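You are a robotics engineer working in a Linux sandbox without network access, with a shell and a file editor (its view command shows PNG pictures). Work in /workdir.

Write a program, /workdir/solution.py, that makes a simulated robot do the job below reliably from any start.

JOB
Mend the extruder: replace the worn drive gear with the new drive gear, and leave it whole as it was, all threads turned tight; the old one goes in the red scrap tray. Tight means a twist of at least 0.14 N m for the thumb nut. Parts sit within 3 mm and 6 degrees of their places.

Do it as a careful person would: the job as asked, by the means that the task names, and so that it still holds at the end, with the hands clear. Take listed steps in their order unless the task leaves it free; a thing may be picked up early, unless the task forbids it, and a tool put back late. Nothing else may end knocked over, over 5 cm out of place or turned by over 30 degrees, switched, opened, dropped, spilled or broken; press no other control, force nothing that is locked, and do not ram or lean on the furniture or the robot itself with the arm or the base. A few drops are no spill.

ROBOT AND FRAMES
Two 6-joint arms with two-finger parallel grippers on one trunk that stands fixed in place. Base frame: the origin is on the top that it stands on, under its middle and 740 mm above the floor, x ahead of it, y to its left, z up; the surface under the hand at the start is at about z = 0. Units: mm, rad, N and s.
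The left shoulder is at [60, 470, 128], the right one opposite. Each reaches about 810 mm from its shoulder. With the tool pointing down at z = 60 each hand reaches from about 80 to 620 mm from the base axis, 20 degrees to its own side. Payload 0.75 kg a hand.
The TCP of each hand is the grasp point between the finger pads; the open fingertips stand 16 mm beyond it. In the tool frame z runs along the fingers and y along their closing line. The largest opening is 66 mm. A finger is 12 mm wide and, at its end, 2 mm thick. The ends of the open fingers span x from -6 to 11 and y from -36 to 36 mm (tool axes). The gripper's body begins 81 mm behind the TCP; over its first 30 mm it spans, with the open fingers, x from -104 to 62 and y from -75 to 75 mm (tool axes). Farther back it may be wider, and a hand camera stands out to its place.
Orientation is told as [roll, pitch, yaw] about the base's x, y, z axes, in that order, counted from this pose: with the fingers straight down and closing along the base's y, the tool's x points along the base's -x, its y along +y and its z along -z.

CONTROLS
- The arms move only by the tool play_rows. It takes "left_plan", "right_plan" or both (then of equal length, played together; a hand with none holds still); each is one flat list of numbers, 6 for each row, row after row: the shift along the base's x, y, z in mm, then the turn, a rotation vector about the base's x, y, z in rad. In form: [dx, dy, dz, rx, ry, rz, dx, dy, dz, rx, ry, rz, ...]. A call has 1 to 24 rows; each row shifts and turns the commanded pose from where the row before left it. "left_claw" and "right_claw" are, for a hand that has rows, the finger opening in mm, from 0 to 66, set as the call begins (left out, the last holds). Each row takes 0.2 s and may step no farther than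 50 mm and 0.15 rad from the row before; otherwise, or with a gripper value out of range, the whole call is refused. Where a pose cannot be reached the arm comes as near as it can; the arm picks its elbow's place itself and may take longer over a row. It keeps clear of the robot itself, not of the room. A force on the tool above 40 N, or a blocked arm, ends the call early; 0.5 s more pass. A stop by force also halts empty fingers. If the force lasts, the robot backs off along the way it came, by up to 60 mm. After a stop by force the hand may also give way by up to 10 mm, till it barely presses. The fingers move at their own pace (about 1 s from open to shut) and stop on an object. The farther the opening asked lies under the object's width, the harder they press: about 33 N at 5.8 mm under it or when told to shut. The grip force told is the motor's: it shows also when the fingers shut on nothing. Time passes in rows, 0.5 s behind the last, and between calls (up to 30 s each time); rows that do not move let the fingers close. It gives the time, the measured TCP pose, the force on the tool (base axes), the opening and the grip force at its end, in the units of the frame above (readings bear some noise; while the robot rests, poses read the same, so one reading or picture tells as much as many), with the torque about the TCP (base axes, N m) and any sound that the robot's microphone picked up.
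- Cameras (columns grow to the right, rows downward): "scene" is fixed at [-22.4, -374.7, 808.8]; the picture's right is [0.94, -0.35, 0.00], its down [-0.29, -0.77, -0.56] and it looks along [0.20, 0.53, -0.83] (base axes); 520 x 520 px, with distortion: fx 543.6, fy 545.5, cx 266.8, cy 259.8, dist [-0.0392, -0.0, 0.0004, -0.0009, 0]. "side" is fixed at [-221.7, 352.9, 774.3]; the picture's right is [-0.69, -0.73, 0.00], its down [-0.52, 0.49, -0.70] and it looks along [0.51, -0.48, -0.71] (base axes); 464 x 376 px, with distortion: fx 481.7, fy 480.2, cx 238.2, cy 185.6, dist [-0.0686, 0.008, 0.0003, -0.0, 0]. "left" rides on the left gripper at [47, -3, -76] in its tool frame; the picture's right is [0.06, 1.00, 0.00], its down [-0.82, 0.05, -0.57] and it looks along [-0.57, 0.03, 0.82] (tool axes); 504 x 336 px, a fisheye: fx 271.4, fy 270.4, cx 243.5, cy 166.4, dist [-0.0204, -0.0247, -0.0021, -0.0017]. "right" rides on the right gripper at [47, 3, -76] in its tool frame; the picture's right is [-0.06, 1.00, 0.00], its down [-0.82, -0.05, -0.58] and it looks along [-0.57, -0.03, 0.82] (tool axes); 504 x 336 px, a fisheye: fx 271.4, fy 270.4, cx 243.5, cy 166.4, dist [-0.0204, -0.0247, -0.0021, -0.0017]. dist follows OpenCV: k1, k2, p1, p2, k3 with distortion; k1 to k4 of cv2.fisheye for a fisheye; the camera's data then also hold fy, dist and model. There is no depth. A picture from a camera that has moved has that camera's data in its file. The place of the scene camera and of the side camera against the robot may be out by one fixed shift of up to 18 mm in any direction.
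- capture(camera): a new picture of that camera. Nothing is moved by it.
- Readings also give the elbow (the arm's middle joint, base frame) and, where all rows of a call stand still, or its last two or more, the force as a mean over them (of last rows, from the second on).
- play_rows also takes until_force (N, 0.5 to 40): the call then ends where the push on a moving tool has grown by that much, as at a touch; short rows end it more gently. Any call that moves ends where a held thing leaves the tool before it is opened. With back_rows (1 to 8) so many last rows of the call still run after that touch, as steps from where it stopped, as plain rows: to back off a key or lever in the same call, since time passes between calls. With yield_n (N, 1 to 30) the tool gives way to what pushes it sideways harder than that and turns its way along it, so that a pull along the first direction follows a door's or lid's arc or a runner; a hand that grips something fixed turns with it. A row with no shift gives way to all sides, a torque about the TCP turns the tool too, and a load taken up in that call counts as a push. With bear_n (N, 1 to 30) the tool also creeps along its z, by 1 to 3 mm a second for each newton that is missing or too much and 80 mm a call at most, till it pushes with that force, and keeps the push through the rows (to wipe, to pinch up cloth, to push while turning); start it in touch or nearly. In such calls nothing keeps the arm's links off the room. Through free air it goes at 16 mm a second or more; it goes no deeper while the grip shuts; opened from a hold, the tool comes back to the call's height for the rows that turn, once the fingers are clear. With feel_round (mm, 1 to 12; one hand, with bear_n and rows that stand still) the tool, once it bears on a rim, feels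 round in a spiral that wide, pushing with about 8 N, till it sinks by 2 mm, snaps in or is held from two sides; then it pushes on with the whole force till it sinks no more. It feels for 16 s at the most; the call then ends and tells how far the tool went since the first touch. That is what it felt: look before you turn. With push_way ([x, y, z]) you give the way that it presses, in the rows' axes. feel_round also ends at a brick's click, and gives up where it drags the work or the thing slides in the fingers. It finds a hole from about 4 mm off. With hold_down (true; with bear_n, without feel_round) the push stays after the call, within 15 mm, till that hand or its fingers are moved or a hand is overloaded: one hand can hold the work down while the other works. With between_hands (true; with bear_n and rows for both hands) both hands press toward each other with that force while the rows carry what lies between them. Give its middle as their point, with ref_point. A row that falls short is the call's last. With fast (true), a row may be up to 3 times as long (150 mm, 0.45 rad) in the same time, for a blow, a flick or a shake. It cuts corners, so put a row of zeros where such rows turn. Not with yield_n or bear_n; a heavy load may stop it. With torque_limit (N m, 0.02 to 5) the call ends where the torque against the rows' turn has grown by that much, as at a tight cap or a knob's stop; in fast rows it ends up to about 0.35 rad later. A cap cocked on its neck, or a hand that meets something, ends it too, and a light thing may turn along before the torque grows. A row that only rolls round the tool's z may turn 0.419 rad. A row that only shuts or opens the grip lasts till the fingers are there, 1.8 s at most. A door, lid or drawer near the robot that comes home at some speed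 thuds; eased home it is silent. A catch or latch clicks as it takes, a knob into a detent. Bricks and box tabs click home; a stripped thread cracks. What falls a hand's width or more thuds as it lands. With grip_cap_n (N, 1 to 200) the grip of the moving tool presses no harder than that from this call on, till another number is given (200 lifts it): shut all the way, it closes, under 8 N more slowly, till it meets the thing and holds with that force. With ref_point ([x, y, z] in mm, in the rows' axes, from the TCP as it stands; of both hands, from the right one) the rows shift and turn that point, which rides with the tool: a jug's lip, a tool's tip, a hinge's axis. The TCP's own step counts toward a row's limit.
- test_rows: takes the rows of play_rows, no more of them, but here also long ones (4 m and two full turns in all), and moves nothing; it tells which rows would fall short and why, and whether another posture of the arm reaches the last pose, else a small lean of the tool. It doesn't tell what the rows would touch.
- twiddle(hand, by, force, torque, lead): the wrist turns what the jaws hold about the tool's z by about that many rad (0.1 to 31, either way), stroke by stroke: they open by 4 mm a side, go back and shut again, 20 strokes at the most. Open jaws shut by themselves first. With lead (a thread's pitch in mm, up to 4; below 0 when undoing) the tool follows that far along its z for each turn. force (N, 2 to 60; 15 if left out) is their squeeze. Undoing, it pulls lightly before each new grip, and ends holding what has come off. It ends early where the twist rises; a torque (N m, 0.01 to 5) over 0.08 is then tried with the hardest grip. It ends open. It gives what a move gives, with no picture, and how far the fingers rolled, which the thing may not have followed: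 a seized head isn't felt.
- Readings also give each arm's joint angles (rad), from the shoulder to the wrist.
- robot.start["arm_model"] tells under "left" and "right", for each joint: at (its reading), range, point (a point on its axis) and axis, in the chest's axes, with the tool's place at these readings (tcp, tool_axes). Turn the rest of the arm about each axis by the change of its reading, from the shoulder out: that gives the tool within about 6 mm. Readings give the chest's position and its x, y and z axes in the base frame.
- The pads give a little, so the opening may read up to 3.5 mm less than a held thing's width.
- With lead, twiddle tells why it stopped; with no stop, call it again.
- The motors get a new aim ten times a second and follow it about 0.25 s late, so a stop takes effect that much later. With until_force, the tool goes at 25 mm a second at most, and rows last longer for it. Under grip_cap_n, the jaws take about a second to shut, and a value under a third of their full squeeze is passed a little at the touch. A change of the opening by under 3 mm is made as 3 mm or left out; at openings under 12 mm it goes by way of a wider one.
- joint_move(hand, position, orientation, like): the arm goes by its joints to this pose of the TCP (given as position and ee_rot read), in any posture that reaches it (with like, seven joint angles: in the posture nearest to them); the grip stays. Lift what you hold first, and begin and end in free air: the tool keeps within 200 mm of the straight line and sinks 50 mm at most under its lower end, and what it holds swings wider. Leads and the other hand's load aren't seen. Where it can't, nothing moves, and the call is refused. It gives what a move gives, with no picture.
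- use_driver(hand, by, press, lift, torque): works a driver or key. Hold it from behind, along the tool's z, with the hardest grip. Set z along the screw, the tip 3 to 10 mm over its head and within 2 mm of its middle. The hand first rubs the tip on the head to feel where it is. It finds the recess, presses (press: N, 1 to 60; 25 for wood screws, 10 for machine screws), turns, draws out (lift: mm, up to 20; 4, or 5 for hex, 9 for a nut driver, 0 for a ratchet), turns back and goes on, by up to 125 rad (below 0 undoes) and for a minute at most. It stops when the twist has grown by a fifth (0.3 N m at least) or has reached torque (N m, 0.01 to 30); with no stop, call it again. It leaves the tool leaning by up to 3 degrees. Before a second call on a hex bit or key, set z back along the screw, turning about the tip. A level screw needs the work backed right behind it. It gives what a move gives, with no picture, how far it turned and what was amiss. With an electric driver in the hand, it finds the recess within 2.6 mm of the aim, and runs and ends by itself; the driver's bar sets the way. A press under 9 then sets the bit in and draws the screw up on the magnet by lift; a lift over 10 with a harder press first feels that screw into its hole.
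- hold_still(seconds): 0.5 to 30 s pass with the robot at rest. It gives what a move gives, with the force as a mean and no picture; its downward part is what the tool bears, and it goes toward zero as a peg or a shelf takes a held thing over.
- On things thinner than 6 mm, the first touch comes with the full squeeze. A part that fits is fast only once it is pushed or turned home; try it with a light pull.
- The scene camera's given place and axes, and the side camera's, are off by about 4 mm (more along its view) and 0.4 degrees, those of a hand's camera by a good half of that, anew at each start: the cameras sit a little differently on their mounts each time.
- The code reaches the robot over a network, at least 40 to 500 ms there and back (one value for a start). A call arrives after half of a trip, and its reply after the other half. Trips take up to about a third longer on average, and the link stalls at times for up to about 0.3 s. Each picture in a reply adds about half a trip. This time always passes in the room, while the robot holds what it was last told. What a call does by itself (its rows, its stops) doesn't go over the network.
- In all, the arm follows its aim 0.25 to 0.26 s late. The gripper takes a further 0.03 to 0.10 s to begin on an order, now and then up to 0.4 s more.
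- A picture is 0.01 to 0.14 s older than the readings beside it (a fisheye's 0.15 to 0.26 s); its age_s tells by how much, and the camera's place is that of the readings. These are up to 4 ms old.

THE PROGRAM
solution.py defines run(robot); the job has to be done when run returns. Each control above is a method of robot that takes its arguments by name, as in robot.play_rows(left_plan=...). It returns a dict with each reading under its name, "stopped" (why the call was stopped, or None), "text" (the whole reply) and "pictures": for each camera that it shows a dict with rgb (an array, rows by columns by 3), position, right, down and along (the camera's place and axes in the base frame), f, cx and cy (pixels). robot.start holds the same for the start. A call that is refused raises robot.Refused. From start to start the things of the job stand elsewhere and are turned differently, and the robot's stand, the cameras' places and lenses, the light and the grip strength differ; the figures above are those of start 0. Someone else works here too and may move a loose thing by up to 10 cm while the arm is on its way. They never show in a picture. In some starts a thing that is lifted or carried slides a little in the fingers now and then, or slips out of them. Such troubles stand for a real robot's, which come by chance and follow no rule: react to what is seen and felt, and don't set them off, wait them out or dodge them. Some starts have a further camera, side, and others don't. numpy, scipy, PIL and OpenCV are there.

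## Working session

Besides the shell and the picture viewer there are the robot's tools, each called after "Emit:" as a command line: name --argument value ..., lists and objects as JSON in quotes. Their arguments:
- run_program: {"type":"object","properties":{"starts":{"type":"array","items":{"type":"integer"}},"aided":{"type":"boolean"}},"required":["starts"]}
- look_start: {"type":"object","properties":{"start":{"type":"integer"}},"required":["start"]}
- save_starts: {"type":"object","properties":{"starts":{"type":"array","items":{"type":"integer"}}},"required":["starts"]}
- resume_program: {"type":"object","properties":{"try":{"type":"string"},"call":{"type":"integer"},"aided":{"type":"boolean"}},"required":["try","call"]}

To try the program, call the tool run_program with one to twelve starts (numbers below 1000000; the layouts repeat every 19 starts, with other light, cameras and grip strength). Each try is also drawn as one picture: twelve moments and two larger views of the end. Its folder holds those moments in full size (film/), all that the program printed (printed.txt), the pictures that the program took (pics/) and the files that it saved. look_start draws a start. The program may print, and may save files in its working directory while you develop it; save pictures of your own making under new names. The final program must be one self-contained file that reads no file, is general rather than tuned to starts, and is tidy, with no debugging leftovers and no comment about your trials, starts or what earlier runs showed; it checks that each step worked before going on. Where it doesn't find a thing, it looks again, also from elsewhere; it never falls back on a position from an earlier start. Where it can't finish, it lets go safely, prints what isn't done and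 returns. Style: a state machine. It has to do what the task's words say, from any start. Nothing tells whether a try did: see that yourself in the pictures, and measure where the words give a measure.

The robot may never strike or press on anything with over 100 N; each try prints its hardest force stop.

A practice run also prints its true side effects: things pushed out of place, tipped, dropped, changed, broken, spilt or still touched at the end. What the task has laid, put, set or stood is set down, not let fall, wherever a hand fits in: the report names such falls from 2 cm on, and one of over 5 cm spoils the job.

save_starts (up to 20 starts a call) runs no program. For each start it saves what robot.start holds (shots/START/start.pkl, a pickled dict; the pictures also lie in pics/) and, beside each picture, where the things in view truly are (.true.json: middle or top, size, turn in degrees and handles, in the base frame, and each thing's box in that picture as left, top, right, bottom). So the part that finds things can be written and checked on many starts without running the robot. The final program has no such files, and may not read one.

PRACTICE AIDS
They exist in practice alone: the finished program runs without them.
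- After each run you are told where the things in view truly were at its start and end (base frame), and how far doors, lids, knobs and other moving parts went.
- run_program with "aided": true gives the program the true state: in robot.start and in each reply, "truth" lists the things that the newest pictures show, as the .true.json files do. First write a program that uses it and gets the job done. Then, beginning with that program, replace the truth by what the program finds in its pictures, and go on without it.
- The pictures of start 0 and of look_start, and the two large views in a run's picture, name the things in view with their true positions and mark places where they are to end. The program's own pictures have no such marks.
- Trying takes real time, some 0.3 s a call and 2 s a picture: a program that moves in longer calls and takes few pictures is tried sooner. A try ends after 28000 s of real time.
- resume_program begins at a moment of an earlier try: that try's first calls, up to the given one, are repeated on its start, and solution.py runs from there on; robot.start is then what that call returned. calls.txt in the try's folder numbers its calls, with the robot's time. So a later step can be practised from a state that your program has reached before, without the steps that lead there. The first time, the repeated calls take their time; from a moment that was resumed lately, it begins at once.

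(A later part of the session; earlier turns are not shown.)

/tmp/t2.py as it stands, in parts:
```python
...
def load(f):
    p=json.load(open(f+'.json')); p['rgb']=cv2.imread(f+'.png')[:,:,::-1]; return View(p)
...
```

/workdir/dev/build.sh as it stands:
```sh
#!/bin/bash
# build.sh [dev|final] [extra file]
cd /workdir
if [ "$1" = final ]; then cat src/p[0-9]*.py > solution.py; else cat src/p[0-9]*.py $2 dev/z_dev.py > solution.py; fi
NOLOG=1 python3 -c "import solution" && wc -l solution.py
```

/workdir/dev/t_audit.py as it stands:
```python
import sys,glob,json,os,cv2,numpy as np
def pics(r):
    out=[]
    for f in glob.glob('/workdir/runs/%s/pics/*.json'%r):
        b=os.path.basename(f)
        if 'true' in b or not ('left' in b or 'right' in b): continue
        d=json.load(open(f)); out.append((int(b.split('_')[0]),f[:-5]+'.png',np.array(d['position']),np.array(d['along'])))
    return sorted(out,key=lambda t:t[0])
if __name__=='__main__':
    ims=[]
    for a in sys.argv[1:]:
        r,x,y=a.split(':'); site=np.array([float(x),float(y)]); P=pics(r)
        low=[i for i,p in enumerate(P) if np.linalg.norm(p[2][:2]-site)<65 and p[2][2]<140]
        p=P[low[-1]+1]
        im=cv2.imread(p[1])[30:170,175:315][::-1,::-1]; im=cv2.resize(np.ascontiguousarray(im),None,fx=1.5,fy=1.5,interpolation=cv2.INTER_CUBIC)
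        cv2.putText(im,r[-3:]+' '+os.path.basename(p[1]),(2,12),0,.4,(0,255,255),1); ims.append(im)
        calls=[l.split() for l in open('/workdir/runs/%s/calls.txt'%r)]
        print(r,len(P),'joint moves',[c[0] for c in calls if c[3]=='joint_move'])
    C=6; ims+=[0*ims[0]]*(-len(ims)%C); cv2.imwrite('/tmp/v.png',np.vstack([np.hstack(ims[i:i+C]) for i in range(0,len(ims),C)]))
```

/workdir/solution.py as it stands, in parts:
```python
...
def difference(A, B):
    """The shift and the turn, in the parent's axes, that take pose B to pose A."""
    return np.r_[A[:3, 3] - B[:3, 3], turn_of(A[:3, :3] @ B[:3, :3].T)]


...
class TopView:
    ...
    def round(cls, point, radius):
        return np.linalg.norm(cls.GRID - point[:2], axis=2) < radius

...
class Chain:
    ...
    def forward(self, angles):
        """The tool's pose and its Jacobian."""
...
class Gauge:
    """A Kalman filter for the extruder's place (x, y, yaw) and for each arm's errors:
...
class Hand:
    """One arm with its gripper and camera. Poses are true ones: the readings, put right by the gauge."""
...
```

Emit:
run_program --starts '[312,313,314,315,316,317,318,319,320,321,322,323]' --aided false

```text
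start 312: the program ran to its end; ended at 1896 s after 1123 calls; force stops 0; side effects: none; picture: runs/046_start312/film.png
truly, at the start (base frame, mm): new drive gear middle [86.0, 7.0, 9.0], turned 165.0 degrees; heat sink middle [155.0, 30.0, 58.0], turned -90.0 degrees; spacer middle [175.0, 10.0, 69.0], turned -90.0 degrees; spacer middle [135.0, 50.0, 69.0], turned -90.0 degrees; cooling fan middle [155.0, 30.0, 80.0], turned -90.0 degrees; thumb nut middle [175.0, 10.0, 93.0], turned -90.0 degrees; thumb nut middle [135.0, 50.0, 93.0], turned -90.0 degrees; red scrap tray top [199.0, -203.0, 4.0], turned -94.0 degrees; extruder leaflet middle [412.0, 94.0, 133.0], turned -92.0 degrees; scrap tray middle [199.0, -203.0, 14.0], turned -94.0 degrees; oil can middle [550.0, -270.0, 93.0], turned -70.0 degrees
truly, at the end (base frame, mm): new drive gear middle [155.0, 30.0, 40.0], turned -172.0 degrees; heat sink middle [155.0, 30.0, 58.0], turned -90.0 degrees; spacer middle [174.0, 10.0, 69.0], turned -85.0 degrees; spacer middle [135.0, 49.0, 69.0], turned -89.0 degrees; cooling fan middle [155.0, 30.0, 80.0], turned -90.0 degrees; thumb nut middle [175.0, 10.0, 93.0], turned 84.0 degrees; thumb nut middle [135.0, 50.0, 93.0], turned 127.0 degrees; worn drive gear middle [197.0, -199.0, 13.0], turned -52.0 degrees; red scrap tray top [199.0, -203.0, 4.0], turned -94.0 degrees; scrap tray middle [199.0, -203.0, 14.0], turned -94.0 degrees; extruder leaflet middle [412.0, 94.0, 133.0], turned -92.0 degrees; oil can middle [550.0, -270.0, 93.0], turned -70.0 degrees
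The new gear is fitted, the extruder is whole, and the worn gear lies in the tray. The thumb nuts took 0.27 and 0.27 N m.

start 313: the program ran to its end; ended at 1415 s after 931 calls; force stops 0; side effects: none; picture: runs/046_start313/film.png
truly, at the start (base frame, mm): new drive gear middle [323.0, -27.0, 9.0], turned -42.0 degrees; heat sink middle [255.0, -70.0, 58.0], turned -90.0 degrees; spacer middle [275.0, -90.0, 69.0], turned -90.0 degrees; spacer middle [235.0, -50.0, 69.0], turned -90.0 degrees; cooling fan middle [255.0, -70.0, 80.0], turned -90.0 degrees; thumb nut middle [275.0, -90.0, 93.0], turned -90.0 degrees; thumb nut middle [235.0, -50.0, 93.0], turned -90.0 degrees; red scrap tray top [136.0, -236.0, 4.0], turned -110.0 degrees; extruder leaflet middle [496.0, 20.0, 133.0], turned -84.0 degrees; scrap tray middle [136.0, -236.0, 14.0], turned -110.0 degrees
truly, at the end (base frame, mm): new drive gear middle [255.0, -70.0, 40.0], turned -15.0 degrees; heat sink middle [256.0, -69.0, 58.0], turned -90.0 degrees; spacer middle [276.0, -90.0, 69.0], turned -91.0 degrees; spacer middle [235.0, -50.0, 69.0], turned -91.0 degrees; cooling fan middle [256.0, -69.0, 80.0], turned -90.0 degrees; thumb nut middle [275.0, -90.0, 93.0], turned 138.0 degrees; thumb nut middle [235.0, -50.0, 93.0], turned 111.0 degrees; worn drive gear middle [135.0, -235.0, 13.0], turned -54.0 degrees; red scrap tray top [136.0, -236.0, 4.0], turned -110.0 degrees; scrap tray middle [136.0, -236.0, 14.0], turned -110.0 degrees; extruder leaflet middle [496.0, 20.0, 133.0], turned -84.0 degrees
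The new gear is fitted, the extruder is whole, and the worn gear lies in the tray. The thumb nuts took 0.26 and 0.29 N m.

start 314: the program ran to its end; ended at 1609 s after 1110 calls; force stops 0; side effects: none; picture: runs/046_start314/film.png
truly, at the start (base frame, mm): new drive gear middle [230.0, 148.0, 7.0], turned -119.0 degrees; heat sink middle [255.0, 80.0, 58.0], turned -90.0 degrees; spacer middle [275.0, 60.0, 69.0], turned -90.0 degrees; spacer middle [235.0, 100.0, 69.0], turned -90.0 degrees; cooling fan middle [255.0, 80.0, 80.0], turned -90.0 degrees; thumb nut middle [275.0, 60.0, 93.0], turned -90.0 degrees; thumb nut middle [235.0, 100.0, 93.0], turned -90.0 degrees; red scrap tray top [161.0, -100.0, 4.0], turned -96.0 degrees; scrap tray middle [161.0, -100.0, 14.0], turned -96.0 degrees; extruder leaflet middle [584.0, 113.0, 133.0], turned -82.0 degrees
truly, at the end (base frame, mm): heat sink middle [256.0, 79.0, 58.0], turned -90.0 degrees; spacer middle [275.0, 60.0, 69.0], turned -90.0 degrees; spacer middle [235.0, 99.0, 69.0], turned -91.0 degrees; cooling fan middle [254.0, 80.0, 80.0], turned -90.0 degrees; thumb nut middle [275.0, 60.0, 93.0], turned 63.0 degrees; thumb nut middle [235.0, 100.0, 93.0], turned 77.0 degrees; worn drive gear middle [161.0, -102.0, 13.0], turned -87.0 degrees; red scrap tray top [161.0, -100.0, 4.0], turned -96.0 degrees; scrap tray middle [161.0, -100.0, 14.0], turned -96.0 degrees; spider abdomen middle [273.0, -694.0, 54.0], turned 0.0 degrees; extruder leaflet middle [584.0, 113.0, 133.0], turned -82.0 degrees
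The new gear is fitted, the extruder is whole, and the worn gear lies in the tray. The thumb nuts took 0.26 and 0.26 N m.

start 315: the program ran to its end; ended at 1577 s after 960 calls; force stops 0; side effects: none; picture: runs/046_start315/film.png
truly, at the start (base frame, mm): new drive gear middle [170.0, 69.0, 9.0], turned -173.0 degrees; heat sink middle [255.0, -20.0, 58.0], turned -90.0 degrees; spacer middle [275.0, -40.0, 69.0], turned -90.0 degrees; spacer middle [235.0, 0.0, 69.0], turned -90.0 degrees; cooling fan middle [255.0, -20.0, 80.0], turned -90.0 degrees; thumb nut middle [275.0, -40.0, 93.0], turned -90.0 degrees; thumb nut middle [235.0, 0.0, 93.0], turned -90.0 degrees; red scrap tray top [360.0, 13.0, 4.0], turned 50.0 degrees; scrap tray middle [360.0, 13.0, 14.0], turned 50.0 degrees; extruder leaflet middle [577.0, 48.0, 133.0], turned -84.0 degrees; oil can middle [650.0, -320.0, 93.0], turned -70.0 degrees
truly, at the end (base frame, mm): new drive gear middle [255.0, -20.0, 40.0], turned -144.0 degrees; heat sink middle [255.0, -19.0, 58.0], turned -90.0 degrees; spacer middle [275.0, -40.0, 69.0], turned -91.0 degrees; spacer middle [235.0, 1.0, 69.0], turned -90.0 degrees; cooling fan middle [255.0, -19.0, 80.0], turned -90.0 degrees; thumb nut middle [275.0, -40.0, 93.0], turned 136.0 degrees; thumb nut middle [235.0, 0.0, 93.0], turned 123.0 degrees; worn drive gear middle [346.0, -6.0, 13.0], turned -153.0 degrees; red scrap tray top [360.0, 13.0, 4.0], turned 50.0 degrees; scrap tray middle [360.0, 13.0, 14.0], turned 50.0 degrees
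The new gear is fitted, the extruder is whole, and the worn gear lies in the tray. The thumb nuts took 0.28 and 0.27 N m.

start 316: the program ran to its end; ended at 1415 s after 995 calls; force stops 0; side effects: none; picture: runs/046_start316/film.png
truly, at the start (base frame, mm): new drive gear middle [122.0, -79.0, 9.0], turned 0.0 degrees; heat sink middle [205.0, -20.0, 58.0], turned -90.0 degrees; spacer middle [225.0, -40.0, 69.0], turned -90.0 degrees; spacer middle [185.0, 0.0, 69.0], turned -90.0 degrees; cooling fan middle [205.0, -20.0, 80.0], turned -90.0 degrees; thumb nut middle [225.0, -40.0, 93.0], turned -90.0 degrees; thumb nut middle [185.0, 0.0, 93.0], turned -90.0 degrees; red scrap tray top [100.0, -168.0, 4.0], turned -104.0 degrees; extruder leaflet middle [459.0, 97.0, 133.0], turned -107.0 degrees; scrap tray middle [100.0, -168.0, 14.0], turned -104.0 degrees; oil can middle [600.0, -320.0, 93.0], turned -70.0 degrees
truly, at the end (base frame, mm): new drive gear middle [205.0, -20.0, 40.0], turned 52.0 degrees; heat sink middle [206.0, -20.0, 58.0], turned -90.0 degrees; spacer middle [226.0, -40.0, 69.0], turned -95.0 degrees; spacer middle [186.0, 1.0, 69.0], turned -91.0 degrees; cooling fan middle [206.0, -19.0, 80.0], turned -90.0 degrees; thumb nut middle [225.0, -40.0, 93.0], turned 116.0 degrees; thumb nut middle [185.0, 0.0, 93.0], turned 107.0 degrees; worn drive gear middle [103.0, -167.0, 13.0], turned -54.0 degrees; red scrap tray top [100.0, -168.0, 4.0], turned -104.0 degrees; scrap tray middle [100.0, -168.0, 14.0], turned -104.0 degrees; extruder leaflet middle [459.0, 97.0, 133.0], turned -107.0 degrees; oil can middle [600.0, -320.0, 93.0], turned -70.0 degrees
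The new gear is fitted, the extruder is whole, and the worn gear lies in the tray. The thumb nuts took 0.26 and 0.28 N m.

start 317: the program ran to its end; ended at 1776 s after 1017 calls; force stops 0; side effects: none; picture: runs/046_start317/film.png
truly, at the start (base frame, mm): new drive gear middle [199.0, -121.0, 9.0], turned -27.0 degrees; heat sink middle [155.0, -20.0, 58.0], turned -90.0 degrees; spacer middle [175.0, -40.0, 69.0], turned -90.0 degrees; spacer middle [135.0, 0.0, 69.0], turned -90.0 degrees; cooling fan middle [155.0, -20.0, 80.0], turned -90.0 degrees; thumb nut middle [175.0, -40.0, 93.0], turned -90.0 degrees; thumb nut middle [135.0, 0.0, 93.0], turned -90.0 degrees; worn drive gear middle [155.0, -20.0, 40.0], turned -90.0 degrees; red scrap tray top [135.0, -243.0, 4.0], turned -70.0 degrees; scrap tray middle [135.0, -243.0, 14.0], turned -70.0 degrees; oil can middle [550.0, -320.0, 93.0], turned -70.0 degrees; extruder leaflet middle [430.0, 69.0, 133.0], turned -98.0 degrees
truly, at the end (base frame, mm): new drive gear middle [155.0, -20.0, 40.0], turned 5.0 degrees; heat sink middle [156.0, -21.0, 58.0], turned -90.0 degrees; spacer middle [175.0, -39.0, 69.0], turned -90.0 degrees; spacer middle [135.0, 1.0, 69.0], turned -91.0 degrees; cooling fan middle [155.0, -19.0, 80.0], turned -90.0 degrees; thumb nut middle [175.0, -40.0, 93.0], turned 110.0 degrees; thumb nut middle [135.0, 0.0, 93.0], turned -82.0 degrees; worn drive gear middle [134.0, -243.0, 13.0], turned -174.0 degrees; red scrap tray top [135.0, -243.0, 4.0], turned -70.0 degrees; scrap tray middle [135.0, -243.0, 14.0], turned -70.0 degrees; extruder leaflet middle [430.0, 69.0, 133.0], turned -98.0 degrees; oil can middle [550.0, -320.0,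 93.0], turned -70.0 degrees
The new gear is fitted, the extruder is whole, and the worn gear lies in the tray. The thumb nuts took 0.27 and 0.28 N m.

start 318: the program ran to its end; ended at 1420 s after 992 calls; force stops 0; side effects: none; picture: runs/046_start318/film.png
truly, at the start (base frame, mm): new drive gear middle [124.0, 147.0, 9.0], turned -146.0 degrees; heat sink middle [255.0, 80.0, 58.0], turned -90.0 degrees; spacer middle [275.0, 60.0, 69.0], turned -90.0 degrees; spacer middle [235.0, 100.0, 69.0], turned -90.0 degrees; cooling fan middle [255.0, 80.0, 80.0], turned -90.0 degrees; thumb nut middle [275.0, 60.0, 93.0], turned -90.0 degrees; thumb nut middle [235.0, 100.0, 93.0], turned -90.0 degrees; red scrap tray top [316.0, -153.0, 4.0], turned -107.0 degrees; extruder leaflet middle [458.0, 171.0, 133.0], turned -97.0 degrees; scrap tray middle [316.0, -153.0, 14.0], turned -107.0 degrees
truly, at the end (base frame, mm): new drive gear middle [255.0, 80.0, 40.0], turned -120.0 degrees; heat sink middle [254.0, 79.0, 58.0], turned -90.0 degrees; spacer middle [276.0, 59.0, 69.0], turned -90.0 degrees; spacer middle [235.0, 99.0, 69.0], turned -90.0 degrees; cooling fan middle [255.0, 81.0, 80.0], turned -90.0 degrees; thumb nut middle [275.0, 60.0, 93.0], turned 68.0 degrees; thumb nut middle [235.0, 100.0, 93.0], turned 72.0 degrees; worn drive gear middle [316.0, -156.0, 13.0], turned -52.0 degrees; red scrap tray top [316.0, -153.0, 4.0], turned -107.0 degrees; scrap tray middle [316.0, -153.0, 14.0], turned -107.0 degrees; extruder leaflet middle [458.0, 171.0, 133.0], turned -97.0 degrees; spider abdomen middle [273.0, -694.0, 54.0], turned 0.0 degrees
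The new gear is fitted, the extruder is whole, and the worn gear lies in the tray. The thumb nuts took 0.27 and 0.26 N m.

start 319: the program ran to its end; ended at 1792 s after 967 calls; force stops 0; side effects: none; picture: runs/046_start319/film.png
truly, at the start (base frame, mm): new drive gear middle [344.0, 153.0, 9.0], turned 80.0 degrees; heat sink middle [255.0, 30.0, 58.0], turned -90.0 degrees; spacer middle [275.0, 10.0, 69.0], turned -90.0 degrees; spacer middle [235.0, 50.0, 69.0], turned -90.0 degrees; cooling fan middle [255.0, 30.0, 80.0], turned -90.0 degrees; thumb nut middle [275.0, 10.0, 93.0], turned -90.0 degrees; thumb nut middle [235.0, 50.0, 93.0], turned -90.0 degrees; red scrap tray top [342.0, -106.0, 4.0], turned -117.0 degrees; scrap tray middle [342.0, -106.0, 14.0], turned -117.0 degrees; extruder leaflet middle [560.0, 62.0, 133.0], turned -82.0 degrees; oil can middle [650.0, -270.0, 93.0], turned -70.0 degrees
truly, at the end (base frame, mm): new drive gear middle [255.0, 30.0, 40.0], turned 107.0 degrees; heat sink middle [255.0, 29.0, 58.0], turned -90.0 degrees; spacer middle [275.0, 9.0, 69.0], turned -91.0 degrees; spacer middle [235.0, 50.0, 69.0], turned -59.0 degrees; cooling fan middle [256.0, 29.0, 80.0], turned -90.0 degrees; thumb nut middle [275.0, 10.0, 93.0], turned 64.0 degrees; thumb nut middle [235.0, 50.0, 93.0], turned 60.0 degrees; worn drive gear middle [339.0, -105.0, 13.0], turned -103.0 degrees; red scrap tray top [342.0, -105.0, 4.0], turned -117.0 degrees; scrap tray middle [342.0, -105.0, 14.0], turned -117.0 degrees; extruder leaflet middle [560.0, 62.0, 133.0], turned -82.0 degrees; spider abdomen middle [273.0, -744.0, 54.0], turned 0.0 degrees
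The new gear is fitted, the extruder is whole, and the worn gear lies in the tray. The thumb nuts took 0.28 and 0.29 N m.

start 320: the program ran to its end; ended at 1734 s after 1009 calls; force stops 0; side effects: none; picture: runs/046_start320/film.png
truly, at the start (base frame, mm): new drive gear middle [325.0, 180.0, 9.0], turned -139.0 degrees; heat sink middle [255.0, -20.0, 58.0], turned -90.0 degrees; spacer middle [275.0, -40.0, 69.0], turned -90.0 degrees; spacer middle [235.0, 0.0, 69.0], turned -90.0 degrees; cooling fan middle [255.0, -20.0, 80.0], turned -90.0 degrees; thumb nut middle [275.0, -40.0, 93.0], turned -90.0 degrees; thumb nut middle [235.0, 0.0, 93.0], turned -90.0 degrees; red scrap tray top [235.0, -164.0, 4.0], turned 60.0 degrees; scrap tray middle [235.0, -164.0, 14.0], turned 60.0 degrees; extruder leaflet middle [491.0, 24.0, 133.0], turned -83.0 degrees; oil can middle [650.0, -320.0, 93.0], turned -70.0 degrees
truly, at the end (base frame, mm): new drive gear middle [255.0, -20.0, 40.0], turned -40.0 degrees; heat sink middle [255.0, -19.0, 58.0], turned -90.0 degrees; spacer middle [276.0, -40.0, 69.0], turned -87.0 degrees; spacer middle [235.0, 1.0, 69.0], turned -80.0 degrees; cooling fan middle [256.0, -19.0, 80.0], turned -90.0 degrees; thumb nut middle [275.0, -40.0, 93.0], turned 125.0 degrees; thumb nut middle [235.0, 0.0, 93.0], turned 111.0 degrees; worn drive gear middle [238.0, -163.0, 13.0], turned -91.0 degrees; red scrap tray top [236.0, -162.0, 4.0], turned 60.0 degrees; scrap tray middle [236.0, -162.0, 14.0], turned 60.0 degrees; extruder leaflet middle [491.0, 24.0, 133.0], turned -83.0 degrees
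The new gear is fitted, the extruder is whole, and the worn gear lies in the tray. The thumb nuts took 0.28 and 0.26 N m.

start 321: the program ran to its end; ended at 1358 s after 957 calls; force stops 0; side effects: none; picture: runs/046_start321/film.png
truly, at the start (base frame, mm): new drive gear middle [152.0, 47.0, 9.0], turned 113.0 degrees; heat sink middle [255.0, 80.0, 58.0], turned -90.0 degrees; spacer middle [275.0, 60.0, 69.0], turned -90.0 degrees; spacer middle [235.0, 100.0, 69.0], turned -90.0 degrees; cooling fan middle [255.0, 80.0, 80.0], turned -90.0 degrees; thumb nut middle [275.0, 60.0, 93.0], turned -90.0 degrees; thumb nut middle [235.0, 100.0, 93.0], turned -90.0 degrees; red scrap tray top [213.0, -47.0, 4.0], turned 66.0 degrees; scrap tray middle [213.0, -47.0, 14.0], turned 66.0 degrees; extruder leaflet middle [583.0, 117.0, 133.0], turned -90.0 degrees
truly, at the end (base frame, mm): new drive gear middle [255.0, 80.0, 40.0], turned 140.0 degrees; heat sink middle [256.0, 79.0, 58.0], turned -90.0 degrees; spacer middle [235.0, 100.0, 69.0], turned -90.0 degrees; cooling fan middle [256.0, 81.0, 80.0], turned -90.0 degrees; thumb nut middle [275.0, 60.0, 93.0], turned 66.0 degrees; thumb nut middle [235.0, 100.0, 93.0], turned 63.0 degrees; worn drive gear middle [215.0, -48.0, 13.0], turned -75.0 degrees; red scrap tray top [213.0, -47.0, 4.0], turned 66.0 degrees; scrap tray middle [213.0, -47.0, 14.0], turned 66.0 degrees; spider abdomen middle [273.0, -694.0, 54.0], turned 0.0 degrees; extruder leaflet middle [583.0, 117.0, 133.0], turned -90.0 degrees
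The new gear is fitted, the extruder is whole, and the worn gear lies in the tray. The thumb nuts took 0.26 and 0.27 N m.

start 322: the program ran to its end; ended at 1655 s after 1016 calls; force stops 0; side effects: none; picture: runs/046_start322/film.png
truly, at the start (base frame, mm): new drive gear middle [230.0, 28.0, 9.0], turned -5.0 degrees; heat sink middle [155.0, 80.0, 58.0], turned -90.0 degrees; spacer middle [175.0, 60.0, 69.0], turned -90.0 degrees; spacer middle [135.0, 100.0, 69.0], turned -90.0 degrees; cooling fan middle [155.0, 80.0, 80.0], turned -90.0 degrees; thumb nut middle [175.0, 60.0, 93.0], turned -90.0 degrees; thumb nut middle [135.0, 100.0, 93.0], turned -90.0 degrees; red scrap tray top [141.0, -121.0, 4.0], turned -149.0 degrees; extruder leaflet middle [404.0, 203.0, 133.0], turned -91.0 degrees; scrap tray middle [141.0, -121.0, 14.0], turned -149.0 degrees; oil can middle [550.0, -220.0, 93.0], turned -70.0 degrees
truly, at the end (base frame, mm): heat sink middle [155.0, 79.0, 58.0], turned -90.0 degrees; spacer middle [176.0, 59.0, 69.0], turned -90.0 degrees; spacer middle [135.0, 99.0, 69.0], turned -88.0 degrees; cooling fan middle [156.0, 81.0, 80.0], turned -90.0 degrees; thumb nut middle [175.0, 60.0, 93.0], turned 121.0 degrees; thumb nut middle [135.0, 100.0, 93.0], turned 107.0 degrees; worn drive gear middle [141.0, -123.0, 13.0], turned -104.0 degrees; red scrap tray top [141.0, -121.0, 4.0], turned -149.0 degrees; extruder leaflet middle [404.0, 203.0, 133.0], turned -91.0 degrees; scrap tray middle [141.0, -121.0, 14.0], turned -149.0 degrees; oil can middle [550.0, -220.0, 93.0], turned -70.0 degrees; spider abdomen middle [174.0, -694.0, 54.0], turned 0.0 degrees
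The new gear is fitted, the extruder is whole, and the worn gear lies in the tray. The thumb nuts took 0.29 and 0.28 N m.

start 323: the program ran to its end; ended at 1603 s after 1090 calls; force stops 0; side effects: none; picture: runs/046_start323/film.png
truly, at the start (base frame, mm): new drive gear middle [245.0, 106.0, 9.0], turned -60.0 degrees; heat sink middle [155.0, -20.0, 58.0], turned -90.0 degrees; spacer middle [175.0, -40.0, 69.0], turned -90.0 degrees; spacer middle [135.0, 0.0, 69.0], turned -90.0 degrees; cooling fan middle [155.0, -20.0, 80.0], turned -90.0 degrees; thumb nut middle [175.0, -40.0, 93.0], turned -90.0 degrees; thumb nut middle [135.0, 0.0, 93.0], turned -90.0 degrees; red scrap tray top [246.0, -87.0, 4.0], turned -38.0 degrees; extruder leaflet middle [452.0, 64.0, 133.0], turned -84.0 degrees; scrap tray middle [246.0, -87.0, 14.0], turned -38.0 degrees; oil can middle [550.0, -320.0, 93.0], turned -70.0 degrees
truly, at the end (base frame, mm): new drive gear middle [155.0, -20.0, 40.0], turned 5.0 degrees; heat sink middle [154.0, -19.0, 58.0], turned -90.0 degrees; spacer middle [174.0, -40.0, 69.0], turned -90.0 degrees; spacer middle [136.0, 1.0, 69.0], turned -91.0 degrees; cooling fan middle [154.0, -20.0, 80.0], turned -90.0 degrees; thumb nut middle [175.0, -40.0, 93.0], turned 109.0 degrees; thumb nut middle [135.0, 0.0, 93.0], turned -130.0 degrees; worn drive gear middle [247.0, -87.0, 13.0], turned -133.0 degrees; red scrap tray top [246.0, -87.0, 4.0], turned -38.0 degrees; scrap tray middle [246.0, -87.0, 14.0], turned -38.0 degrees; extruder leaflet middle [452.0, 64.0, 133.0], turned -84.0 degrees; oil can middle [550.0, -320.0, 93.0], turned -70.0 degrees
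The new gear is fitted, the extruder is whole, and the worn gear lies in the tray. The thumb nuts took 0.27 and 0.28 N m.
```

```bash
cd /workdir; python3 dev/t_audit.py 046_start312:155:30 046_start313:255:-70 046_start314:255:80 046_start315:255:-20 046_start316:205:-20 046_start317:155:-20 046_start318:255:80 046_start319:255:30 046_start320:255:-20 046_start321:255:80 046_start322:155:80 046_start323:155:-20
```

```text
046_start312 158 joint moves ['1', '5', '620', '944', '1111']
046_start313 139 joint moves ['1', '6', '493', '644', '802', '918']
046_start314 166 joint moves ['1', '5', '564', '825', '983', '1098']
046_start315 139 joint moves ['1', '5', '505', '658', '828', '947']
046_start316 139 joint moves ['1', '3', '5', '8', '10', '12', '14', '16', '18', '20', '22', '24', '26', '28', '30', '32', '34', '534', '742', '858', '982']
046_start317 146 joint moves ['1', '5', '536', '851', '1003']
046_start318 145 joint moves ['1', '5', '656', '868', '980']
046_start319 145 joint moves ['1', '5', '444', '843', '955']
046_start320 149 joint moves ['1', '6', '566', '611', '650', '669', '715', '763', '884', '996']
046_start321 141 joint moves ['1', '5', '832', '945']
046_start322 155 joint moves ['1', '5', '890', '1004']
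046_start323 153 joint moves ['1', '6', '591', '745', '910', '1077']
```

View /tmp/v.png

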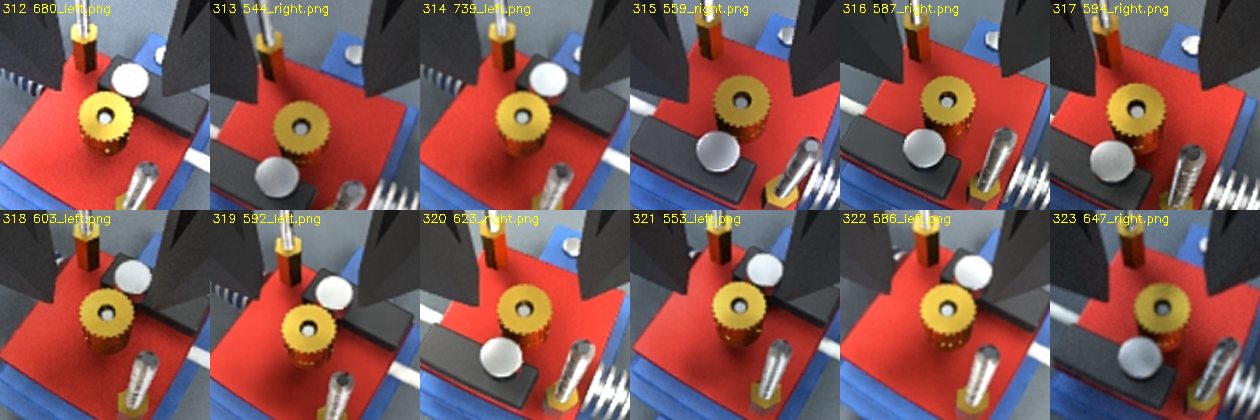

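```bash
cd /workdir; head -48 runs/046_start316/calls.txt | tr '\n' ';'; echo; sed -n 1,75p dev/z_dev.py | cut -c1-200; tail -25 dev/z_dev.py | cut -c1-200
```

```text
1 0.9 s joint_move;2 1.7 s play_rows;3 2.5 s joint_move;4 3.2 s play_rows;5 4.0 s joint_move;6 9.9 s play_rows;7 10.7 s play_rows;8 11.8 s joint_move;9 12.6 s play_rows;10 13.4 s joint_move;11 14.2 s play_rows;12 15.0 s joint_move;13 15.7 s play_rows;14 16.5 s joint_move;15 17.3 s play_rows;16 18.1 s joint_move;17 18.8 s play_rows;18 19.6 s joint_move;19 20.4 s play_rows;20 21.5 s joint_move;21 22.2 s play_rows;22 23.0 s joint_move;23 23.9 s play_rows;24 24.9 s joint_move;25 25.7 s play_rows;26 26.4 s joint_move;27 27.2 s play_rows;28 28.1 s joint_move;29 28.9 s play_rows;30 29.6 s joint_move;31 30.4 s play_rows;32 31.2 s joint_move;33 32.0 s play_rows;34 32.7 s joint_move;35 35.9 s play_rows;36 36.9 s hold_still;37 37.0 s capture;38 43.5 s play_rows;39 44.6 s hold_still;40 44.6 s capture;41 46.5 s capture;42 46.7 s capture;43 47.8 s play_rows;44 48.8 s hold_still;45 48.9 s capture;46 49.7 s play_rows;47 50.5 s play_rows;48 51.5 s hold_still;


# ---------------------------------------------------------------- development hooks (not in the final file)
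import pickle, time, inspect, os, re
np.set_printoptions(suppress=True, linewidth=220, precision=2)
_LOG = open('log.txt', 'w') if os.environ.get('NOLOG') is None else open('/dev/null', 'w')
_N = {'call': 0, 'pic': 0, 'fit': 0, 't': 0}
_STOP = [1700]
class Halt(BaseException): pass
def say(*a): print('[%d %.0f]' % (_N['call'], _N['t']), *a, file=_LOG, flush=True)
def six(d): return np.r_[d[:3], d[3:] / DEG]
class Spy:
    def __init__(s, r): s.r = r; s.start = r.start; s.Refused = r.Refused; s.truth = None
    def __getattr__(s, n):
        f = getattr(s.r, n)
        def g(**k):
            rep = f(**k); _N['call'] += 1; _N['t'] = rep.get('t', _N['t'])
            if n == 'hold_still': pass
            if n == 'capture':
                _N['pic'] += 1; s.truth = rep.get('truth')
                for p in rep['pictures'].values(): p['id'] = _N['call']; p['truth'] = s.truth
            if rep.get('stopped'): say('STOPPED', rep['stopped'])
            for line in rep.get('text', '').split('\n'):
                if any(w in line for w in ('sound', 'heard', 'click', 'thud', 'crack', 'short', 'slid')): say('TEXT', line[:200])
            return rep
        return g
_vi = View.__init__
def _vinit(s, p):
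    _vi(s, p); s.picture = p; s.saved = False
View.__init__ = _vinit
def keep(view):
    if not view.saved:
        p = dict(view.picture); p['rgb'] = cv2.imencode('.png', np.asarray(p['rgb'], np.uint8))[1]
        pickle.dump(p, open('v%04d.pkl' % p.get('id', 0), 'wb')); view.saved = True
_fs = fit_shape
def fit_shape(view, shape, expected, prior, reach=0, covers=(), pivot=(0, 0, 0)):
    fit = _fs(view, shape, expected, prior, reach, covers, pivot)
    if _N.get('quiet'): return fit
    keep(view); _N['fit'] += 1
    name = ([k for k, v in SHAPES.items() if v is shape] + ['frame' if len(shape.boxes) > 6 else 'other'])[0]
    sh = lambda s: ('S', s.boxes, s.rods, s.marks, s.spacing) if isinstance(s, Shape) else ('H', s.planes)
    pickle.dump((view.picture.get('id', 0), name, sh(shape), expected, prior, reach, [(sh(c), w) for c, w in covers], pivot, fit.seen, fit.agreement), open('fits.pkl', 'ab'))
    say('  fit', _N['fit'], name, 'ag %.2f n %d' % (fit.agreement, fit.count), 'moved', six(difference(fit.seen @ pose(pivot), expected @ pose(pivot))).round(1))
    return fit
_mv = Hand.move
def _move(s, *t, **k):
    _mv(s, *t, **k); say('  move', s.side[0], inspect.stack()[1].function, t[-1][:3, 3].round(1), 'miss', six(s.miss(t[-1])).round(1), 'F', s.force, 'op', s.opening)
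Hand.move = _move
_gr = Hand.grip
def _grip(s, o):
    _gr(s, o); say('  grip', o, '->', s.opening, 'F', s.force)
Hand.grip = _grip
_ro = Hand.roll
def _roll(s, a, *b, **k):
    q = s.wrist(); _ro(s, a, *b, **k); say('  roll %.2f got %.2f' % (a, s.wrist() - q), k, 'at', s.tool()[:3, 3].round(1), 'F', s.force, 'M', s.moment, 'op', s.opening)
Hand.roll = _roll
import zlib, copy, io
class _P(pickle.Pickler):
    def persistent_id(s, o):
        if isinstance(o, type) and o.__name__ in ('Job', 'Hand', 'Gauge', 'Chain', 'Part', 'Bench', 'Shape'): return o.__name__
        if isinstance(o, Spy): return 'robot'
        for k, v in SHAPES.items():
            if o is v: return 'shape ' + k
def dump(job, name):
    b = job.bench; v = b.bare_votes, b.votes
    try:
        b.bare_votes, b.votes = [x.astype(np.float16) for x in v]
        f = io.BytesIO(); _P(f, 2).dump(job)
        open('job_%04d_%s.z' % (_N['call'], name), 'wb').write(zlib.compress(f.getvalue()))
    except Exception as e: say('dump failed', e)
    b.bare_votes, b.votes = v
def undump(data, robot):
    class _U(pickle.Unpickler):
        def persistent_load(s, n): return robot if n == 'robot' else SHAPES[n[6:]] if n.startswith('shape ') else globals()[n]
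    job = _U(io.BytesIO(zlib.decompress(data))).load()
        say('  TRUE', t['name'], t['centre'], t.get('tilt'), 'thought', place(T, part.middle).round(1), round(np.degrees(np.arccos(np.clip(T[2, 2], -1, 1)))))
    _gi(s, hand, part, T)
Job.grip_on = _gripon
_fi = Job.finish
def _finish(s):
    _fi(s)
    T = {}
    for n in ('scene', 'side', 'left', 'right'):
        if n in s.robot.start['pictures']:
            for t in s.robot.capture(camera=n).get('truth') or []: T[t['name'], tuple(t.get('centre', ()))] = t
    bad = [(t['name'], t['tilt']) for t in T.values() if t.get('tilt', 0) > 3 and any(w in t['name'] for w in ('new', 'sink', 'fan', 'nut'))]
    if bad: print('TILTED', bad)
_finish.__name__ = 'finish'; Job.finish = _finish
_run = run
def run(robot):
    try:
        if 'RESUMES' in globals(): globals()['RESUME'] = RESUMES[min(RESUMES, key=lambda t: abs(t - robot.start['t']))]
        if 'RESUME' in globals():
            import base64
            _N['call'] = RESUME[0]; job = undump(base64.b64decode(RESUME[2]), Spy(robot)); job.prepare = getattr(job, RESUME[1])
            _STOP[0] = RESUME[3]; job.run()
        else: _run(Spy(robot))
    except Halt: pass
    except Exception:
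        import traceback; t = traceback.format_exc(); say(t); print('CRASH', ' | '.join(l.strip() for l in t.strip().split('\n')[-5:] if '~~' not in l and '^^' not in l)[-330:])
```

```bash
cd /workdir; dev/build.sh dev; sed -i 's/^_STOP = \[1700\]/_STOP = [45]/' solution.py; grep -n "_STOP" solution.py | cut -c1-160
```

```text
2282 solution.py
2131:_STOP = [45]
2214:        if _N['call'] > _STOP[0]: print('CAP'); raise Halt()
2278:            _STOP[0] = RESUME[3]; job.run()
```

Emit:
run_program --starts '[316]' --aided true

```text
start 316: the program ran to its end; ended at 76 s after 60 calls; force stops 0; side effects: none; picture: runs/047_start316/film.png
truly, at the start (base frame, mm): new drive gear middle [122.0, -79.0, 9.0], turned 0.0 degrees; heat sink middle [205.0, -20.0, 58.0], turned -90.0 degrees; spacer middle [225.0, -40.0, 69.0], turned -90.0 degrees; spacer middle [185.0, 0.0, 69.0], turned -90.0 degrees; cooling fan middle [205.0, -20.0, 80.0], turned -90.0 degrees; thumb nut middle [225.0, -40.0, 93.0], turned -90.0 degrees; thumb nut middle [185.0, 0.0, 93.0], turned -90.0 degrees; red scrap tray top [100.0, -168.0, 4.0], turned -104.0 degrees; extruder leaflet middle [459.0, 97.0, 133.0], turned -107.0 degrees; scrap tray middle [100.0, -168.0, 14.0], turned -104.0 degrees; oil can middle [600.0, -320.0, 93.0], turned -70.0 degrees
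truly, at the end (base frame, mm): new drive gear middle [122.0, -79.0, 9.0], turned 0.0 degrees; heat sink middle [205.0, -20.0, 58.0], turned -90.0 degrees; spacer middle [225.0, -40.0, 69.0], turned -90.0 degrees; spacer middle [185.0, 0.0, 69.0], turned -90.0 degrees; cooling fan middle [205.0, -20.0, 80.0], turned -90.0 degrees; thumb nut middle [225.0, -40.0, 93.0], turned -90.0 degrees; thumb nut middle [185.0, 0.0, 93.0], turned -90.0 degrees; worn drive gear middle [205.0, -20.0, 40.0], turned -90.0 degrees; red scrap tray top [100.0, -168.0, 4.0], turned -104.0 degrees; scrap tray middle [100.0, -168.0, 14.0], turned -104.0 degrees; extruder leaflet middle [459.0, 97.0, 133.0], turned -107.0 degrees; oil can middle [600.0, -320.0, 93.0], turned -70.0 degrees
T@1 prepare: a pose is out of the left arm's reach
CAP
```

```bash
cd /workdir; cp /tmp/final_046.py solution.py; cut -c1-220 runs/047_start316/log.txt | head -50
```

```text
[0 0] STATE prepare None
[1 1] TROUBLE prepare Trouble a pose is out of the left arm's reach
[1 1] STATE recover None
[5 4] STATE prepare None
[7 11]   move l prepare [230. 330. 230.] miss [ 0.1 -0.4 -1.6 -0.   0.2 -0.2] F [ 0.6 -1.6  1.6] op 66.0
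[10 18]   move r prepare [ 230. -330.  230.] miss [ 0.5  0.9 -0.9 -0.2  0.3 -0. ] F [1.2 1.8 1.5] op 66.0
[12 20] STATE locate None
[15 22]   move l travel [230. 330. 230.] miss [ 0.2 -1.3  1.1 -0.2 -0.1 -0.2] F [-0.1  0.7 -1. ] op 66.0
[18 24]   move l travel [230. 330. 230.] miss [-0.2  0.3  0.3 -0.   0.1 -0.1] F [-2.   1.  -1.9] op 66.0
[19 25]   move r travel [ 230. -330.  230.] miss [ 0.7 -0.1  0.7 -0.  -0.  -0. ] F [-0.9 -2.1 -1.2] op 66.0
[22 29]   move r travel [ 198. -140.  200.] miss [-1.3 -0.1  0.6  0.   0.1  0.1] F [-0.6 -3.2 -1.3] op 66.0
[24 30]   fit 1 frame ag 0.89 n 1238 moved [-3.8  7.1  3.3 -0.3  1.1  0.5]
[25 34]   move r travel [204.4 -83.8 170. ] miss [ 0.5  0.9  1.6  0.4  0.1 -0.3] F [-0.4 -3.2 -0.5] op 66.0
[27 35]   fit 2 frame ag 0.89 n 1150 moved [-0.8  0.8 -0.3 -0.2 -0.1  0. ]
[29 36]   fit 3 frame ag 0.90 n 1150 moved [-0.   0.1 -0.  -0.1  0.   0. ]
[29 36]   fit 4 frame ag 0.89 n 1071 moved [-0.1 -0.  -0.2  0.   0.   0. ]
[29 36] STATE survey None
[30 38]   move r travel [210. -20. 200.] miss [-1.4  0.2  0.6 -0.2 -0.1  0.3] F [-0.7 -4.7 -2.1] op 66.0
[33 42]   move r travel [ 210. -125.  200.] miss [ 1.5 -2.  -0.7 -0.1 -0.1  0. ] F [1.4 3.7 1.6] op 66.0
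[36 46]   move r travel [ 210. -230.  200.] miss [-0.4  0.  -0.7  0.  -0.2 -0.2] F [1.5 2.5 1.8] op 66.0
[39 50]   move r travel [ 210. -335.  200.] miss [ 1.6  0.6 -1.  -0.   0.1  0.1] F [1.3 1.6 1. ] op 66.0
[42 53]   move r travel [ 230. -330.  230.] miss [-0.3  0.  -0.4 -0.2  0.3  0.2] F [-1.7 -1.4 -1.9] op 66.0
[43 56]   move l travel [205.  86. 200.] miss [ 0.8 -0.8 -0.   0.1 -0.2  0.5] F [-0.3  3.3 -1.2] op 66.0
[45 57]   fit 5 frame ag 0.89 n 1118 moved [-10.2   5.2  -2.6  -1.7  -2.2   1. ]
[46 60]   move l travel [203.7  39.1 170. ] miss [ 0.3 -0.2 -0.6 -0.1 -0.1 -0.2] F [-0.7  3.7 -1.2] op 66.0
[48 61]   fit 6 frame ag 0.88 n 1069 moved [-0.9  0.1 -0.1 -0.2 -0.  -0. ]
[49 62]   move l travel [210.  20. 200.] miss [-0.5 -0.2  1.2 -0.1 -0.  -0. ] F [-1.3  4.6 -1.2] op 66.0
[52 67]   move l travel [210. 125. 200.] miss [ 0.3  1.1 -0.2  0.2  0.4  0.3] F [ 1.5 -2.5  0.7] op 66.0
[55 70]   move l travel [210. 230. 200.] miss [ 0.9  0.  -1.7  0.2  0.   0. ] F [ 0.9 -2.   1.3] op 66.0
[58 74]   move l travel [210. 335. 200.] miss [-1.3 -0.1  0.   0.2 -0.3 -0.1] F [ 1.1 -0.8  0.2] op 66.0
[60 76]   spot new gear () view 32 None 0.00
[60 76]   spot new gear () view 35 (array([122.4, -84.4,   8.4]), array([0., 0., 1.])) 0.99
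[60 76]   spot new gear () view 38 (array([120.8, -84.6,   8.3]), array([0., 0., 1.])) 0.99
[60 76]   spot new gear () view 41 (array([119.1, -84. ,   8. ]), array([0., 0., 1.])) 0.96
[60 76]   spot new gear () view 51 (array([121.3, -79.6,   8.9]), array([0., 0., 1.])) 1.00
[60 76]   spot new gear () view 54 (array([122. , -81. ,   8.9]), array([0., 0., 1.])) 1.00
[60 76]   spot new gear () view 57 (array([126.2, -75.3,   8.9]), array([ 0.96, -0.27,  0.  ])) 0.62
[60 76]   spot new gear () view 60 (array([123.3, -91.1,   7.3]), array([0.18, 0.98, 0.  ])) 0.75
```

Emit:
save_starts --starts '[316]'

```text
shots/316: start.pkl, pics/000_scene.true.json, pics/000_right.true.json, pics/000_left.true.json, pics/000_side.true.json
```

```bash
cd /workdir; cat > /tmp/ik.py <<'E'
import pickle,numpy as np,sys
sys.path.insert(0,'/workdir')
from solution import *
np.set_printoptions(suppress=True,precision=3,linewidth=200)
class R: pass
r=R(); r.start=pickle.load(open('/workdir/shots/316/start.pkl','rb'))
for side in ('left','right'):
    h=Hand(r,side,Gauge()); c=h.chain
    print(side,h.angles,c.limits.T)
    a=h.angles.copy()
    for i in range(60):
        now,J=c.forward(a); step=np.linalg.lstsq(J,difference(h.home,now),rcond=None)[0]
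        a+=step*min(1.0,0.3/max(np.abs(step[:5]).max(),1e-9)); a[:5]=np.clip(a[:5],c.limits[:5,0]+.02,c.limits[:5,1]-.02)
        if i<14 or i>57: print(i,a,step,np.linalg.norm(difference(h.home,now)[:3]).round(1))
        if np.abs(step).max()<1e-6: break
E
OMP_NUM_THREADS=1 python3 /tmp/ik.py
```

```text
left [1.108 0.836 0.197 0.    2.142 1.1  ] [[-3.054 -1.815  0.035 -3.054 -1.833 -3.054]
 [ 3.054  1.222  3.107  3.054  2.199  3.054]]
0 [ 1.108  0.687  0.497 -0.     1.991  1.1  ] [  -0.163 -657.987 1328.518   -0.037 -670.556   -1.744] 325.2
1 [ 1.1    0.526  0.797 -0.002  1.851  1.012] [-0.164 -3.202  5.945 -0.034 -2.769 -1.741] 319.4
2 [ 1.081  0.349  1.097 -0.005  1.725  0.832] [-0.169 -1.626  2.762 -0.028 -1.162 -1.658] 297.8
3 [ 1.048  0.152  1.397 -0.009  1.616  0.549] [-0.176 -1.043  1.588 -0.02  -0.574 -1.499] 260.7
4 [ 0.987 -0.077  1.697 -0.012  1.536  0.135] [-0.185 -0.695  0.911 -0.009 -0.243 -1.256] 207.8
5 [ 0.852 -0.372  1.997 -0.01   1.517 -0.51 ] [-0.19  -0.415  0.422  0.003 -0.027 -0.908] 138.1
6 [ 0.706 -0.472  2.022 -0.001  1.589 -0.866] [-0.146 -0.1    0.025  0.009  0.072 -0.355] 47.7
7 [ 0.688 -0.459  2.009 -0.001  1.593 -0.883] [-0.018  0.012 -0.014  0.     0.004 -0.017] 5.2
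8 [ 0.688 -0.459  2.009 -0.001  1.593 -0.883] [ 0.  0. -0. -0.  0.  0.] 0.1
9 [ 0.688 -0.459  2.009 -0.001  1.593 -0.883] [-0.  0. -0.  0.  0. -0.] 0.0
right [ 0.855 -0.006  1.248  0.001  1.921  0.851] [[-3.054 -1.815  0.035 -3.054 -1.833 -3.054]
 [ 3.054  1.222  3.107  3.054  2.199  3.054]]
0 [ 0.826 -0.172  1.548 -0.006  1.782  0.351] [-0.097 -0.554  1.004 -0.021 -0.465 -1.672] 157.5
1 [ 0.774 -0.349  1.848 -0.009  1.649 -0.32 ] [-0.094 -0.314  0.533 -0.006 -0.237 -1.192] 105.2
2 [ 0.701 -0.463  2.018 -0.003  1.584 -0.871] [-0.073 -0.114  0.17   0.006 -0.065 -0.551] 42.0
3 [ 0.689 -0.458  2.008 -0.001  1.592 -0.883] [-0.012  0.004 -0.01   0.002  0.008 -0.013] 3.1
4 [ 0.689 -0.458  2.008 -0.001  1.592 -0.883] [ 0.  0. -0. -0.  0.  0.] 0.0
5 [ 0.689 -0.458  2.008 -0.001  1.592 -0.883] [-0.  0. -0.  0.  0. -0.] 0.0
```

Emit:
save_starts --starts '[400,401,402,403,404,405,406,407,408,409,410,411,412,413,414,415,416,417,418,419]'

```text
shots/400: start.pkl, pics/000_scene.true.json, pics/000_right.true.json, pics/000_left.true.json, pics/000_side.true.json
shots/401: start.pkl, pics/000_scene.true.json, pics/000_right.true.json, pics/000_left.true.json, pics/000_side.true.json
shots/402: start.pkl, pics/000_scene.true.json, pics/000_right.true.json, pics/000_left.true.json, pics/000_side.true.json
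shots/403: start.pkl, pics/000_scene.true.json, pics/000_right.true.json, pics/000_left.true.json, pics/000_side.true.json
shots/404: start.pkl, pics/000_scene.true.json, pics/000_right.true.json, pics/000_left.true.json, pics/000_side.true.json
shots/405: start.pkl, pics/000_scene.true.json, pics/000_right.true.json, pics/000_left.true.json, pics/000_side.true.json
shots/406: start.pkl, pics/000_scene.true.json, pics/000_right.true.json, pics/000_left.true.json, pics/000_side.true.json
shots/407: start.pkl, pics/000_scene.true.json, pics/000_right.true.json, pics/000_left.true.json, pics/000_side.true.json
shots/408: start.pkl, pics/000_scene.true.json, pics/000_right.true.json, pics/000_left.true.json, pics/000_side.true.json
shots/409: start.pkl, pics/000_scene.true.json, pics/000_right.true.json, pics/000_left.true.json, pics/000_side.true.json
shots/410: start.pkl, pics/000_scene.true.json, pics/000_right.true.json, pics/000_left.true.json, pics/000_side.true.json
shots/411: start.pkl, pics/000_scene.true.json, pics/000_right.true.json, pics/000_left.true.json, pics/000_side.true.json
shots/412: start.pkl, pics/000_scene.true.json, pics/000_right.true.json, pics/000_left.true.json, pics/000_side.true.json
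shots/413: start.pkl, pics/000_scene.true.json, pics/000_right.true.json, pics/000_left.true.json, pics/000_side.true.json
shots/414: start.pkl, pics/000_scene.true.json, pics/000_right.true.json, pics/000_left.true.json, pics/000_side.true.json
shots/415: start.pkl, pics/000_scene.true.json, pics/000_right.true.json, pics/000_left.true.json, pics/000_side.true.json
shots/416: start.pkl, pics/000_scene.true.json, pics/000_right.true.json, pics/000_left.true.json, pics/000_side.true.json
shots/417: start.pkl, pics/000_scene.true.json, pics/000_right.true.json, pics/000_left.true.json, pics/000_side.true.json
shots/418: start.pkl, pics/000_scene.true.json, pics/000_right.true.json, pics/000_left.true.json, pics/000_side.true.json
shots/419: start.pkl, pics/000_scene.true.json, pics/000_right.true.json, pics/000_left.true.json, pics/000_side.true.json
```

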